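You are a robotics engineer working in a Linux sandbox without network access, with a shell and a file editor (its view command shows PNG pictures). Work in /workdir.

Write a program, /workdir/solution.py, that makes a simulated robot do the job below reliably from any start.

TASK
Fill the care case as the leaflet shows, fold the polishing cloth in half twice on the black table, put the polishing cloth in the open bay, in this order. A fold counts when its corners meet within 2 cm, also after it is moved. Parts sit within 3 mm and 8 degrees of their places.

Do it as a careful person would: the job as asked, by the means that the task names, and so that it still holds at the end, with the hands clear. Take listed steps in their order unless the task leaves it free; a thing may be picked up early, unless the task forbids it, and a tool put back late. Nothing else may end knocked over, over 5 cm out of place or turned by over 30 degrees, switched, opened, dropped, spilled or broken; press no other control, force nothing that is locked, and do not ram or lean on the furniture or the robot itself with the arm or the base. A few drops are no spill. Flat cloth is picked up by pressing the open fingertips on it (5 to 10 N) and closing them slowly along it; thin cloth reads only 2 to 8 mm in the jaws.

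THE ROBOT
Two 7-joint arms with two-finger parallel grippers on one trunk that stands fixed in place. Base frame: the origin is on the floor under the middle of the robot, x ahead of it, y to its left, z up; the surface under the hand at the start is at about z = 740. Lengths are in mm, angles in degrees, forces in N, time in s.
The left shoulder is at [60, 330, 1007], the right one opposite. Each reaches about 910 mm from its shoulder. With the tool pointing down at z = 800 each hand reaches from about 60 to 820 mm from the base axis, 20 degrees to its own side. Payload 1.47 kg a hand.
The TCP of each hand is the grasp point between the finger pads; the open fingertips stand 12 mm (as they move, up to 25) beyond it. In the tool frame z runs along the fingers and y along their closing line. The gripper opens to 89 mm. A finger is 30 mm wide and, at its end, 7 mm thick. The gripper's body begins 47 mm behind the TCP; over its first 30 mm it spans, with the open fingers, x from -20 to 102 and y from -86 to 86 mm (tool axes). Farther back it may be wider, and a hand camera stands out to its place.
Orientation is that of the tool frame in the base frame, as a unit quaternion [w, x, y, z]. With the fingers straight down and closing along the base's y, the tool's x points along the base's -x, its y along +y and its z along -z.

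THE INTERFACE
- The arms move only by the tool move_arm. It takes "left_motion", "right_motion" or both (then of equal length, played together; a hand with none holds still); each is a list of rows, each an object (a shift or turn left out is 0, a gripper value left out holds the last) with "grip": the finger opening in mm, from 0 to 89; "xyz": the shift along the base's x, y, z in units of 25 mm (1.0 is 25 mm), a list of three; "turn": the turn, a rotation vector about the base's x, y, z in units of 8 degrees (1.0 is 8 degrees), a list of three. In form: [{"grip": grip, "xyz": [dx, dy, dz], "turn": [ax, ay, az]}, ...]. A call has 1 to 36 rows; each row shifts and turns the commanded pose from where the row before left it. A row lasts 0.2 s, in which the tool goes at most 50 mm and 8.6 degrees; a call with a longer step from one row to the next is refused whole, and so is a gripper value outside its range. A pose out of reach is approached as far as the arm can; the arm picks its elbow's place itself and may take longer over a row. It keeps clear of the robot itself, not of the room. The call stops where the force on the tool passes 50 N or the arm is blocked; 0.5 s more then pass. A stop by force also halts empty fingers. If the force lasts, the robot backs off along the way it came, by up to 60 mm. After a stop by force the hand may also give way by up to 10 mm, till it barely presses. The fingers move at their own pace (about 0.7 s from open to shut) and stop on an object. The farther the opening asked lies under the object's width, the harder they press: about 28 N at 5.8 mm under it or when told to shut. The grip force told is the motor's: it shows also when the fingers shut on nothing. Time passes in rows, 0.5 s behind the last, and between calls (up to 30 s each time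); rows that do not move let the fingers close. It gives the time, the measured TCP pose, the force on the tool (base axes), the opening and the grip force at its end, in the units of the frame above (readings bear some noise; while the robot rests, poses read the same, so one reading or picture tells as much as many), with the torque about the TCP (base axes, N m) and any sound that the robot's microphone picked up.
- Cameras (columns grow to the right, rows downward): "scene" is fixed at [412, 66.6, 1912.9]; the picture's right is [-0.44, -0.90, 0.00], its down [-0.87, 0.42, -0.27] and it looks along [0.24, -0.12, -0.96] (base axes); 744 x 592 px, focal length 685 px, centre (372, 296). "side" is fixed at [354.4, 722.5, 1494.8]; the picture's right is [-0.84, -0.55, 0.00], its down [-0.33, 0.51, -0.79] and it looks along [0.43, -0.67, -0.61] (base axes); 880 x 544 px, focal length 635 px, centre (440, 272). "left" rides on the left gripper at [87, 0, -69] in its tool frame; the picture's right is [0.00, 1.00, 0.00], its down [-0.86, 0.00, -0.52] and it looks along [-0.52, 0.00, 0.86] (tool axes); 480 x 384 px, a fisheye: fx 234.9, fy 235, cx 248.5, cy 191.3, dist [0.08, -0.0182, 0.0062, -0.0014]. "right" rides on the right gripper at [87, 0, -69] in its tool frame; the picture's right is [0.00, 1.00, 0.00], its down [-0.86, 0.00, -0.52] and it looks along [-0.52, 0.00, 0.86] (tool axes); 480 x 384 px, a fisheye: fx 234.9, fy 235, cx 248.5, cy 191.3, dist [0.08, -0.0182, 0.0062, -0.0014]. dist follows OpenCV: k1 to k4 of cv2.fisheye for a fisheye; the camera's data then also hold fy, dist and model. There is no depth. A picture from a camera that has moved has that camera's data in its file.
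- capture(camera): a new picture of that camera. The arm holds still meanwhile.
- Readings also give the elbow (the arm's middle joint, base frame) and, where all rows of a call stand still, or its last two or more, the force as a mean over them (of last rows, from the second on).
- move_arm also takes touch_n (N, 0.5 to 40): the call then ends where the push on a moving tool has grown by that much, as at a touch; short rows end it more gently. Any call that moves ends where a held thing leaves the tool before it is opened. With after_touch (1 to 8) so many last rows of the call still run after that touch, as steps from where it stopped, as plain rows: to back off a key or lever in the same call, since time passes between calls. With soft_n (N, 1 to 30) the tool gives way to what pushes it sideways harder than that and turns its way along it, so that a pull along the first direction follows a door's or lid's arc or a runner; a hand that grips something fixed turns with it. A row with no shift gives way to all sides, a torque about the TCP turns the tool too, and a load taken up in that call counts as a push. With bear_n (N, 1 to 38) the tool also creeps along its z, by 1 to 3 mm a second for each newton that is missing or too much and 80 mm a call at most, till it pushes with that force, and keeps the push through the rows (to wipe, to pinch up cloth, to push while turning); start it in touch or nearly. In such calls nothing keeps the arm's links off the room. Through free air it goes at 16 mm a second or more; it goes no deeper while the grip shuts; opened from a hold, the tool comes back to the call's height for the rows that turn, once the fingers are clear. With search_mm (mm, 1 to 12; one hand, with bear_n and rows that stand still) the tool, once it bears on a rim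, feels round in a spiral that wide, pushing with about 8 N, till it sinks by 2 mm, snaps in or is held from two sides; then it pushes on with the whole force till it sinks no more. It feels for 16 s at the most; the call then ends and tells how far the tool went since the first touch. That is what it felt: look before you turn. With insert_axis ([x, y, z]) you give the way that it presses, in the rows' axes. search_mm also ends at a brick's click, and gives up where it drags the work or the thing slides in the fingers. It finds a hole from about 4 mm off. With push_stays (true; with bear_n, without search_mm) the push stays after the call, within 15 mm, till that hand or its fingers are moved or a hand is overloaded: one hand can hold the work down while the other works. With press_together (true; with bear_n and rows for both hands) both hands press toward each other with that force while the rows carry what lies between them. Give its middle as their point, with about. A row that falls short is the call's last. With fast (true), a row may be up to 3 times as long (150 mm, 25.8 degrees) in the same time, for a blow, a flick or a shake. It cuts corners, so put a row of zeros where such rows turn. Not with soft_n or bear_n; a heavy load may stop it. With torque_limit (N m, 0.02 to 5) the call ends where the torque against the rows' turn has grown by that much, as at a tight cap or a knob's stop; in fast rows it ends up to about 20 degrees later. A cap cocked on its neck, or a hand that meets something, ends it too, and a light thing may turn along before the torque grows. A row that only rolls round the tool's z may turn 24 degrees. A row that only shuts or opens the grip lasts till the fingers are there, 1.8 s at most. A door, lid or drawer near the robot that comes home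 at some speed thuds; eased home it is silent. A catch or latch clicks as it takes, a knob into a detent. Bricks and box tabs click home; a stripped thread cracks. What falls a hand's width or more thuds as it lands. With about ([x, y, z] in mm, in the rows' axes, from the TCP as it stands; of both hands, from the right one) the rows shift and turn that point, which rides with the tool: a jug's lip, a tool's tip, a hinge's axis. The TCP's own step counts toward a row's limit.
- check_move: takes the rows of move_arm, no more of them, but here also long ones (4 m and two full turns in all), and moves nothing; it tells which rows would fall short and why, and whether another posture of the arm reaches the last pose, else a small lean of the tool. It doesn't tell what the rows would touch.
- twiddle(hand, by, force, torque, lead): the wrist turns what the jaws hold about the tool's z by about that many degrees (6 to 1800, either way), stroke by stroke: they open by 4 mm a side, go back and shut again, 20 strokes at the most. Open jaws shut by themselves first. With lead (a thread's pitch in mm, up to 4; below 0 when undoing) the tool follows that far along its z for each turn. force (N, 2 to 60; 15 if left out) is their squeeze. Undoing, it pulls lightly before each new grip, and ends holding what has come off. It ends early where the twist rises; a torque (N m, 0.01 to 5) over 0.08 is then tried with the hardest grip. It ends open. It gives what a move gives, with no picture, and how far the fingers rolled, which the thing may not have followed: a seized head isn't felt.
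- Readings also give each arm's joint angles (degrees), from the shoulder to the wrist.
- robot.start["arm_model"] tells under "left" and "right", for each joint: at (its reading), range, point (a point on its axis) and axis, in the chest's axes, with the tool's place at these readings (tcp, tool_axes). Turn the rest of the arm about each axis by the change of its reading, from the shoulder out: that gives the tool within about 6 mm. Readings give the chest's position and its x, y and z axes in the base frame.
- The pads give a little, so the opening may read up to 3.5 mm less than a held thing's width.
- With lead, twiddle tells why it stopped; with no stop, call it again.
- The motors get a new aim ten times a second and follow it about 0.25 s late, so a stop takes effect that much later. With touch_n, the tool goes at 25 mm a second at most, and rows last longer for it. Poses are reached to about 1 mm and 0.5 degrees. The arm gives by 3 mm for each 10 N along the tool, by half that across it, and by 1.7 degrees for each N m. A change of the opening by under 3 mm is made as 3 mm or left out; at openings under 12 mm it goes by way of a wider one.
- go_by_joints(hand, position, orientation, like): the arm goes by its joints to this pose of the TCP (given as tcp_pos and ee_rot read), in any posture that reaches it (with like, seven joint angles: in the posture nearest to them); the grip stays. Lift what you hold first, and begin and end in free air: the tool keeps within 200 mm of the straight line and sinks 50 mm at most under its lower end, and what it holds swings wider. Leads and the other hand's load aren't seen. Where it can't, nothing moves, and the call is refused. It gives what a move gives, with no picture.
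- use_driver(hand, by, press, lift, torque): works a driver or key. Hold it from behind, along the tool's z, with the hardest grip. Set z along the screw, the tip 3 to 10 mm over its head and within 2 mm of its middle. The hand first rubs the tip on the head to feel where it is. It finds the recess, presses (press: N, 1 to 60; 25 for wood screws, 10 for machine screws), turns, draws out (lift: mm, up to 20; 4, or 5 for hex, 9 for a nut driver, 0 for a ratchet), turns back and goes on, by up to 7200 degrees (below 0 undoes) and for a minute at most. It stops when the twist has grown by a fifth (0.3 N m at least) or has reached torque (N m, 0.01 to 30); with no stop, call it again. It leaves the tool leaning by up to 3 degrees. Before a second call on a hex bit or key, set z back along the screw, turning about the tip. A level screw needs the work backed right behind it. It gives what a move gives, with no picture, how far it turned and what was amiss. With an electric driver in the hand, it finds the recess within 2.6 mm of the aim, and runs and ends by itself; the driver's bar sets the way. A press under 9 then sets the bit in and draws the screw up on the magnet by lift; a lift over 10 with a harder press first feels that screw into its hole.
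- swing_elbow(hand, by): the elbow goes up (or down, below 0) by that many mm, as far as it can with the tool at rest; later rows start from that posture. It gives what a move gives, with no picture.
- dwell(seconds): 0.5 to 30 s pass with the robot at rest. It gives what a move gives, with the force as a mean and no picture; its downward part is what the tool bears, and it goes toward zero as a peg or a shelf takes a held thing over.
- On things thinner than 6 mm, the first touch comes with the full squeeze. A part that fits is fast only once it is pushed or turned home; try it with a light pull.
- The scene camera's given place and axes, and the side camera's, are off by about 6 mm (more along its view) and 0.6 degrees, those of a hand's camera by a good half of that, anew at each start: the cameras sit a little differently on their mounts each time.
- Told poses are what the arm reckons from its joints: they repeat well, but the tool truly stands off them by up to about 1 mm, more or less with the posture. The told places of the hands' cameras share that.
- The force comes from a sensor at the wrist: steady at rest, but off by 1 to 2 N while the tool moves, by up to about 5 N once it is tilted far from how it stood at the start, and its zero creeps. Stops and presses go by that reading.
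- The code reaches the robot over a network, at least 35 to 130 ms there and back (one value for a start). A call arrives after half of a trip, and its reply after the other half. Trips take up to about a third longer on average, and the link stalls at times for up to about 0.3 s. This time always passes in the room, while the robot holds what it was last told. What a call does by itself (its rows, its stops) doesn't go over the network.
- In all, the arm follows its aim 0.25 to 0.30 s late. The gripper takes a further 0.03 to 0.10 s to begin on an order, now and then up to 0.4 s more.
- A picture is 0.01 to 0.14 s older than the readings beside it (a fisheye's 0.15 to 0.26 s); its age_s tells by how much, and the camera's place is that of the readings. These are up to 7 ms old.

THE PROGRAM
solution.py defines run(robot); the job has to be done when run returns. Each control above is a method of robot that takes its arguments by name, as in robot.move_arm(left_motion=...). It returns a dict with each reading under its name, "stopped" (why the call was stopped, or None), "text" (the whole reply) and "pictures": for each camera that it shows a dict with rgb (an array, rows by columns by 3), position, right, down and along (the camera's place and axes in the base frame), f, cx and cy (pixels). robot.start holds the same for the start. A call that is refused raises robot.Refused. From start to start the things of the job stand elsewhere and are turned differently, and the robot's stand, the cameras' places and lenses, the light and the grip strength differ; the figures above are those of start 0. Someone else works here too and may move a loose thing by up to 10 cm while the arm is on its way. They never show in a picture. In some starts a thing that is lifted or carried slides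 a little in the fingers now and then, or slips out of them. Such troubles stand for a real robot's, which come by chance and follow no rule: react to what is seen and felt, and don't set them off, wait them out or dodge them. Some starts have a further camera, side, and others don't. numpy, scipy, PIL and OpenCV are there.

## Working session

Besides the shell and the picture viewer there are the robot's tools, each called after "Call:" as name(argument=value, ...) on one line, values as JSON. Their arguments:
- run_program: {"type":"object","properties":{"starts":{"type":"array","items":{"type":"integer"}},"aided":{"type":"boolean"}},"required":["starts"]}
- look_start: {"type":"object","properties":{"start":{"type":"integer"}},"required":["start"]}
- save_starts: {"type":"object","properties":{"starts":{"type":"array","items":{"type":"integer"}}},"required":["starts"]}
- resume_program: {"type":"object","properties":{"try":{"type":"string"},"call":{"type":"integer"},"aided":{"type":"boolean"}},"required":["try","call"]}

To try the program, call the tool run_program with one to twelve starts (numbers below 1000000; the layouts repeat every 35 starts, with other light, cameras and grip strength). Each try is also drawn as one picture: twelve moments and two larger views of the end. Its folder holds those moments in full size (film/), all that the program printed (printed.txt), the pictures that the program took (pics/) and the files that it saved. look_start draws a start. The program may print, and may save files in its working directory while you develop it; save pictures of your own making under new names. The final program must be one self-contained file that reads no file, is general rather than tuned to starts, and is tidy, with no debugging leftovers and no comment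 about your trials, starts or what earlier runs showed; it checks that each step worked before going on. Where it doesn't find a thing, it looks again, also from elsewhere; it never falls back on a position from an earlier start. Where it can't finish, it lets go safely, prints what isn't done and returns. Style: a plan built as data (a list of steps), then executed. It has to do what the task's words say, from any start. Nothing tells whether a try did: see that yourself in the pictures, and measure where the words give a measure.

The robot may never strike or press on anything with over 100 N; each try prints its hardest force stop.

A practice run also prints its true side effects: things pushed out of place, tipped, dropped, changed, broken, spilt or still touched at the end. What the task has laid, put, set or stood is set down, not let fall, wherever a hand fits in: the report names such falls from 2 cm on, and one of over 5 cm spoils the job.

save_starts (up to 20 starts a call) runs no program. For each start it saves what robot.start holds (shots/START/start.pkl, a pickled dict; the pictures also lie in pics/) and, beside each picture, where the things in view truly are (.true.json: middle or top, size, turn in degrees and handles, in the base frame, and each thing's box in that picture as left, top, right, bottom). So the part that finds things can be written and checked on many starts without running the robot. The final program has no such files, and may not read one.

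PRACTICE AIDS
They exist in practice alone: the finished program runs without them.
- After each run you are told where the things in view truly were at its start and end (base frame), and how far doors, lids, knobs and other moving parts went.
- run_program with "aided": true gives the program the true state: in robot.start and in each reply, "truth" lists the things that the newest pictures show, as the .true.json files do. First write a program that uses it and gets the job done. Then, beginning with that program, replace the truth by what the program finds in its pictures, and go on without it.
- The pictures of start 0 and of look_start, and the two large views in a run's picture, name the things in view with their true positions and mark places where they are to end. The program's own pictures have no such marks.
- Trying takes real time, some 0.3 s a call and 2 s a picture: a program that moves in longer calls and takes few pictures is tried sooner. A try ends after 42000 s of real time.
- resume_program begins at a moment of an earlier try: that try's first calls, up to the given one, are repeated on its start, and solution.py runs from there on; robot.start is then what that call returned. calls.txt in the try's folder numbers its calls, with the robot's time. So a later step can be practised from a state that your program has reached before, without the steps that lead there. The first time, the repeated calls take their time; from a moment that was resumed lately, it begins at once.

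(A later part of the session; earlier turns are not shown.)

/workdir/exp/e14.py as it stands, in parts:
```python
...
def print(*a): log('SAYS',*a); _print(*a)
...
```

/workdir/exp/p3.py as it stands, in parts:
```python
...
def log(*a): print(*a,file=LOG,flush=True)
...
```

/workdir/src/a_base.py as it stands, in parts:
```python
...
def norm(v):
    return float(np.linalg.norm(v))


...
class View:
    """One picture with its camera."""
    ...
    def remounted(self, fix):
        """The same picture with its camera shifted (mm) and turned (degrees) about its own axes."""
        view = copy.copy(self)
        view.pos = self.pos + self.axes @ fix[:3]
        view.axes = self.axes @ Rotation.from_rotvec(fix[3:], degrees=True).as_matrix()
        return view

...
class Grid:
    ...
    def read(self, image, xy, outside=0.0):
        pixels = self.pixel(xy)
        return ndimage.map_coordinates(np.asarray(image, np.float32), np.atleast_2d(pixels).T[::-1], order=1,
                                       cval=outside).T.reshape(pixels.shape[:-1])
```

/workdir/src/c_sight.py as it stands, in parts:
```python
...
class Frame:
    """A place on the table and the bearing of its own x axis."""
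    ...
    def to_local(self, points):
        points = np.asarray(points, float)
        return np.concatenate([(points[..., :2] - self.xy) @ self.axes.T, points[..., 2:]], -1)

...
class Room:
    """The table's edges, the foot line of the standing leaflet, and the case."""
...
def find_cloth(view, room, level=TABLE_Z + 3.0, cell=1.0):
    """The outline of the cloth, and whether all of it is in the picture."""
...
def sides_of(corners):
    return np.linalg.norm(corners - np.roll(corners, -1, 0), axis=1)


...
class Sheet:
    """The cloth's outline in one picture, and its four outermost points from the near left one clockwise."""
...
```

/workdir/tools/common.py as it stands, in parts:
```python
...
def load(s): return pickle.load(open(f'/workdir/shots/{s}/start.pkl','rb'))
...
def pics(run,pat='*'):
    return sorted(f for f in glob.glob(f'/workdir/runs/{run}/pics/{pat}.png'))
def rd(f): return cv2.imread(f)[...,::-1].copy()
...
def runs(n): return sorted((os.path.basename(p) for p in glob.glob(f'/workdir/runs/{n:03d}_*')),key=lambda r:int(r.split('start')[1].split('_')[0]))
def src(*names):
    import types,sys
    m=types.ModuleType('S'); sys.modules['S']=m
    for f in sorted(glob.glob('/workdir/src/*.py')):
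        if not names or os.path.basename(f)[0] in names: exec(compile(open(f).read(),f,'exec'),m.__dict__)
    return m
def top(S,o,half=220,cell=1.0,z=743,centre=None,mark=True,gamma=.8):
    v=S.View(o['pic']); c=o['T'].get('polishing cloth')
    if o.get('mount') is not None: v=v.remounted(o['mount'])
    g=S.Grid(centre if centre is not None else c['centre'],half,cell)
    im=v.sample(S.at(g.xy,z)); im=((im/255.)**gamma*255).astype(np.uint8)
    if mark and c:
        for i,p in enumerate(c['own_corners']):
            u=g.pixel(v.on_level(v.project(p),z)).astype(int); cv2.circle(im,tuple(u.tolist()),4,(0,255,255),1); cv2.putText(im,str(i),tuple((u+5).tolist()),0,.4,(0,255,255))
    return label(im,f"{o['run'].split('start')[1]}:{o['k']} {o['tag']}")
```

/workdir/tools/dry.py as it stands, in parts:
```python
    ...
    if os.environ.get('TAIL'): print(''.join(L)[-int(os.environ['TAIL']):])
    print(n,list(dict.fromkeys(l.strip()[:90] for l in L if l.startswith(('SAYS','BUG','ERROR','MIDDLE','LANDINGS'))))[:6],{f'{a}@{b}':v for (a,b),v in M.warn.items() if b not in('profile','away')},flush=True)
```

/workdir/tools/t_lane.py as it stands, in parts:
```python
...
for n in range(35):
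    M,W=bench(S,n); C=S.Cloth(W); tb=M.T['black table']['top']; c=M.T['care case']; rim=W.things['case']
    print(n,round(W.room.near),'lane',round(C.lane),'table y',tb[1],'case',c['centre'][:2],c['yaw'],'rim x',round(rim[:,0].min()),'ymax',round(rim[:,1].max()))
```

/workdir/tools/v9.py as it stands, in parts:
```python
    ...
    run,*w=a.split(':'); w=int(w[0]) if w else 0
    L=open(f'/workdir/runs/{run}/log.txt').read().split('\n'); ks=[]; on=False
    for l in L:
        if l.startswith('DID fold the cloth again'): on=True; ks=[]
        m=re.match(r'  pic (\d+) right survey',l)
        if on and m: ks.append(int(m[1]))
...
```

View /workdir/runs/025_start169/film.png

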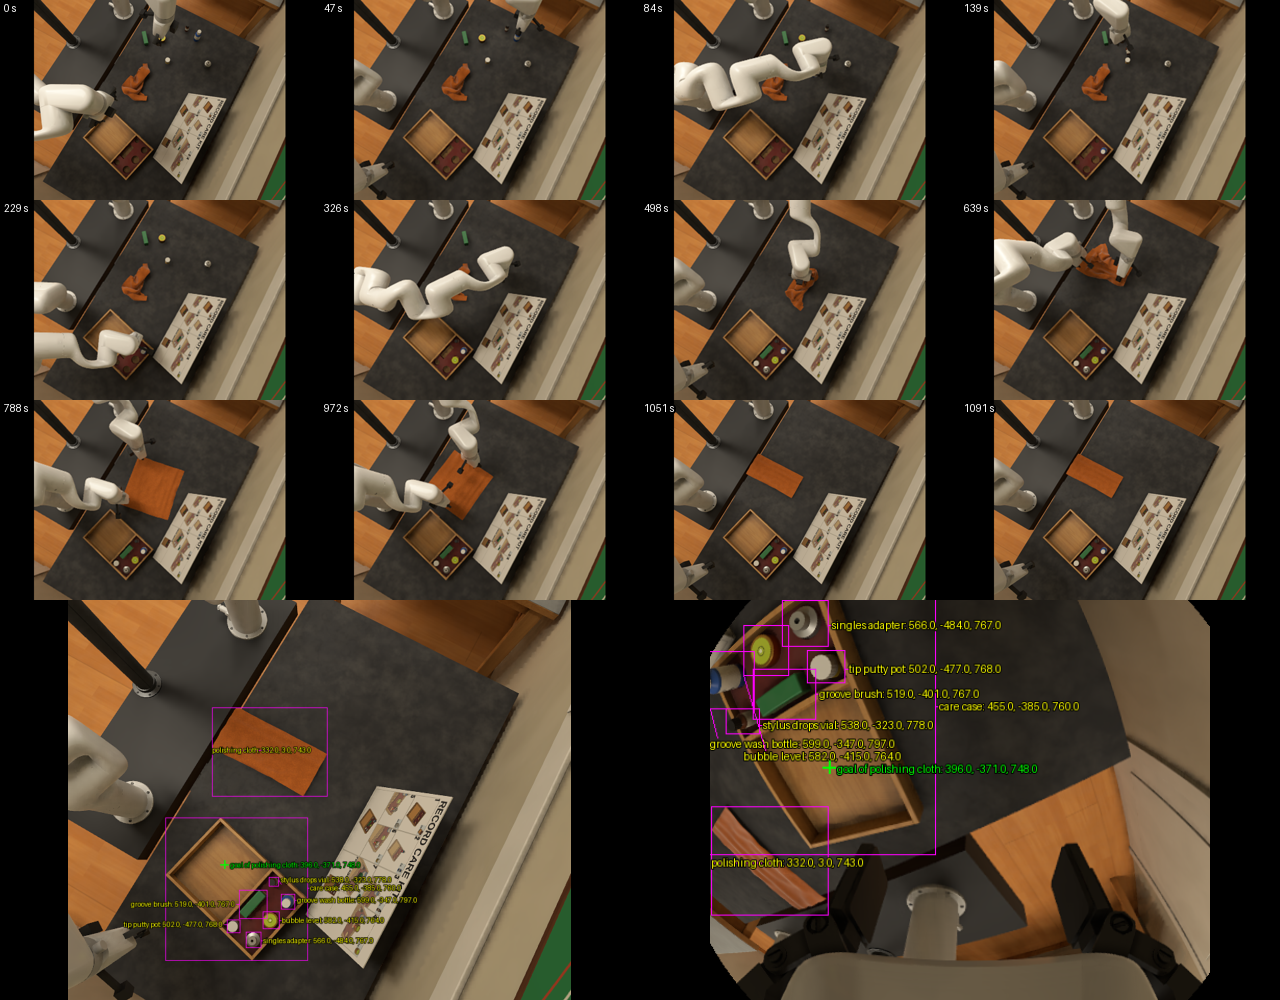

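```bash
cd /workdir/tools; cat > t_q2.py <<'E'
from common import *
import sys,re,itertools
S=src()
for run in runs(22)+runs(23)+runs(24)+runs(25)+runs(26):
    L=open(f'/workdir/runs/{run}/log.txt').read().split('\n'); ks=[]; on=False; half=None
    for l in L:
        if l.startswith('DID fold the cloth again'): on=True; ks=[]
        if l.startswith('LANDINGS'): on=False
        m=re.match(r'  pic (\d+) right survey',l)
        if on and m: ks.append(int(m[1]))
    out=[]
    for k in ks[:3]:
        o=pickle.load(open(f'/workdir/runs/{run}/obs/{k:03d}.pkl','rb')); o['pic']['rgb']=rd(f'/workdir/runs/{run}/pics/'+o['file'])
        v=S.View(o['pic']).remounted(o['mount']); T={t['name']:t for t in o['truth']}
        if T: near=T['black table']['top'][0]-355; case=S.Frame(np.array(T['care case']['centre'][:2]),T['care case']['yaw'])
        else: near=o['room']['near']; case=S.Frame(*o['room']['case'])
        room=S.Room(near,-700,600,None,case)
        ol,_=S.find_cloth(v,room,746.4); sh=S.Sheet(v,ol)
        try: vs=S.sides_of(sh.vertices).round().astype(int).tolist()
        except Exception: vs=None
        t=''
        if T:
            c=np.array(T['polishing cloth']['own_corners']); c=c[np.argsort(c[:,2])]; loc=sh.frame.to_local(c)
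            t=f"true {max(np.linalg.norm(a-b) for a,b in itertools.combinations(c,2)):.0f} x{(np.abs(loc[:,0])-np.abs(loc[:,0]).max()).round().astype(int).tolist()} y{(np.abs(loc[:,1])-np.abs(loc[:,1]).max()).round().astype(int).tolist()} side {'L' if loc[0,1]>0 else 'R'}"
        out.append(f"{vs} {t}".replace(', ',','))
    if out: print(run[1:3],run[-3:],' | '.join(out[:2]))
E
python t_q2.py
```

```text
23 rt3 [270,156,263,157] true 296 x[0,-8,-23,-31] y[-5,-5,-3,0] side L | [166,306,72,289] true 297 x[0,-25,-5,-8] y[0,-117,-17,-14] side L
23 t13 [153,154,146,158] true 21 x[0,-3,-6,-20] y[-4,0,-2,-1] side L | [144,157,154,162] true 29 x[0,-3,-8,-26] y[-11,-7,-6,0] side R
23 t18 [152,161,145,155] true 23 x[-8,-16,0,-16] y[-3,0,-11,-14] side L | [145,155,151,162] true 22 x[-8,-15,0,-17] y[-3,0,-10,-13] side R
23 t21 [149,152,146,157] true 24 x[0,-5,-3,-23] y[-2,0,-6,-4] side L | [145,157,150,155] true 26 x[0,-6,-5,-26] y[-2,0,-5,-2] side R
23 t49 [144,159,147,159] true 17 x[0,-8,-4,-15] y[-4,0,-5,0] side L | [147,157,147,166] true 23 x[0,-6,-5,-19] y[-11,-5,-11,0] side R
23 t57 [146,154,146,159] true 9 x[0,-2,-1,-7] y[-1,0,-3,-3] side L | [145,158,145,155] true 12 x[0,-3,-3,-10] y[-2,0,-2,-1] side R
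24 140 [162,144,156,148] true 12 x[-3,0,-3,-1] y[0,-4,-2,-8] side L | [156,149,161,144] true 11 x[-3,0,-3,-2] y[0,-4,-2,-7] side R
24 143 [150,156,151,161] true 18 x[0,-12,-15,-17] y[-3,-6,-3,0] side L | [152,159,149,161] true 20 x[0,-11,-15,-18] y[-4,-10,-7,0] side R
24 145 [153,158,145,157] true 24 x[0,-4,-7,-22] y[-5,-3,-3,0] side L | [144,157,155,158] true 27 x[0,-5,-9,-25] y[-7,-4,-3,0] side R
24 147 [146,156,146,157] true 17 x[0,-2,-13,-1] y[-2,-5,0,-2] side L | [144,157,146,157] true 18 x[0,-2,-14,-1] y[-2,-4,0,-2] side R
24 149 [161,145,160,147] true 12 x[-8,-10,0,-8] y[0,-2,-3,-1] side L | [159,147,161,148] true 11 x[-7,-10,0,-8] y[-1,-2,-2,0] side R
24 150 [147,156,144,157] true 17 x[-5,-3,0,-16] y[-2,-1,-4,0] side L | [143,156,147,156] true 17 x[-4,0,-2,-16] y[-2,-4,-1,0] side R
24 152 [146,155,144,157] true 7 x[-5,-4,0,-6] y[-3,0,-2,-2] side L | [143,157,147,155] true 9 x[-4,-3,0,-8] y[-3,0,-1,-1] side R
24 157 [162,151,147,149] true 6 x[-4,-6,0,-3] y[-4,-3,-1,0] side L | [149,149,162,152] true 7 x[-3,-5,0,-4] y[-6,-5,-2,0] side R
24 158 [160,148,155,148] true 7 x[-4,-5,0,-4] y[0,-2,-5,-3] side L | [155,150,161,147] true 7 x[-4,-5,0,-6] y[0,-3,-5,-3] side R
24 167 [145,156,145,159] true 10 x[-5,-8,0,-8] y[0,-2,-7,-8] side L | [144,159,146,156] true 10 x[-5,-9,0,-10] y[0,-1,-6,-6] side R
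24 169 [296,157,296,157] true 297 x[-9,-9,0,-5] y[-2,-2,-5,0] side L
25 169 [314,145,315,143] true 312 x[-3,-5,-1,0] y[-3,-1,-2,0] side L
25 170 [157,154,157,145] true 15 x[-3,-2,0,-9] y[-5,-3,0,-1] side L | [157,146,157,156] true 16 x[-2,-1,0,-10] y[-7,-4,-1,0] side R
25 172 [152,159,148,161] true 19 x[-18,-16,0,-4] y[-3,-1,0,0] side R | [150,161,153,159] true 19 x[-18,-16,0,-4] y[-5,-2,-1,0] side L
25 173 [147,157,145,161] true 5 x[-2,0,-3,-4] y[-2,0,-3,-2] side R | [145,160,146,156] true 6 x[-2,0,-2,-4] y[-1,0,-4,-3] side L
25 177 [161,147,156,149] true 8 x[-5,0,-4,-1] y[0,-4,-1,-2] side L | [157,151,161,146] true 8 x[-3,0,-3,0] y[0,-2,0,-1] side R
25 178 [126,178,158,164] true 16 x[-9,-9,0,-5] y[-5,-1,0,0] side R | [150,157,129,161] true 14 x[-11,-11,0,-3] y[-6,-3,0,-4] side L
25 181 [147,160,147,159] true 8 x[0,-2,-1,-4] y[-5,-3,0,-1] side R | [147,159,148,159] true 8 x[0,-1,0,-3] y[-5,-3,0,-1] side L
25 183 [145,161,152,158] true 10 x[-7,-5,0,-3] y[-6,-3,0,0] side R | [151,157,146,161] true 11 x[-9,-7,0,-3] y[-6,-4,0,0] side L
25 190 [147,158,149,160] true 6 x[-1,0,0,-3] y[-4,-2,0,-2] side R | [148,159,147,158] true 6 x[-1,0,0,-3] y[-4,-2,0,-2] side L
26 205 [158,145,155,149]  | [154,149,157,146] 
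26 206 [146,156,145,159]  | [144,159,146,156] 
26 207 [129,161,151,162]  | [150,161,130,160] 
26 208 [144,160,146,158]  | [145,157,144,160] 
26 209 [145,158,147,159]  | [147,159,146,157] 
26 211 [147,156,146,160]  | [145,159,147,156] 
26 212 [145,156,148,161]  | [149,160,145,156] 
26 213 [138,176,152,171]  | [148,158,140,159] 
26 214 [148,157,146,160]  | [144,160,147,156] 
26 215 [144,156,149,159]  | [150,157,147,157] 
26 216 [148,156,149,161]  | [149,161,148,156] 
```

```bash
cd /workdir; ls; wc -l src/*; cat b.sh
```

```text
__pycache__
b.sh
build.sh
exp
pics
runs
shots
solution.py
src
start0
tools
view
   195 src/a_base.py
   257 src/b_body.py
   396 src/c_sight.py
   343 src/c_sight2.py
   135 src/d_bench.py
   501 src/e_parts.py
   639 src/f_cloth.py
    70 src/g_plan.py
  2536 total
#!/bin/bash
cd /workdir; ./build.sh src/a_base.py src/b_body.py src/c_sight.py src/c_sight2.py src/d_bench.py src/e_parts.py src/f_cloth.py src/g_plan.py "$@"
```

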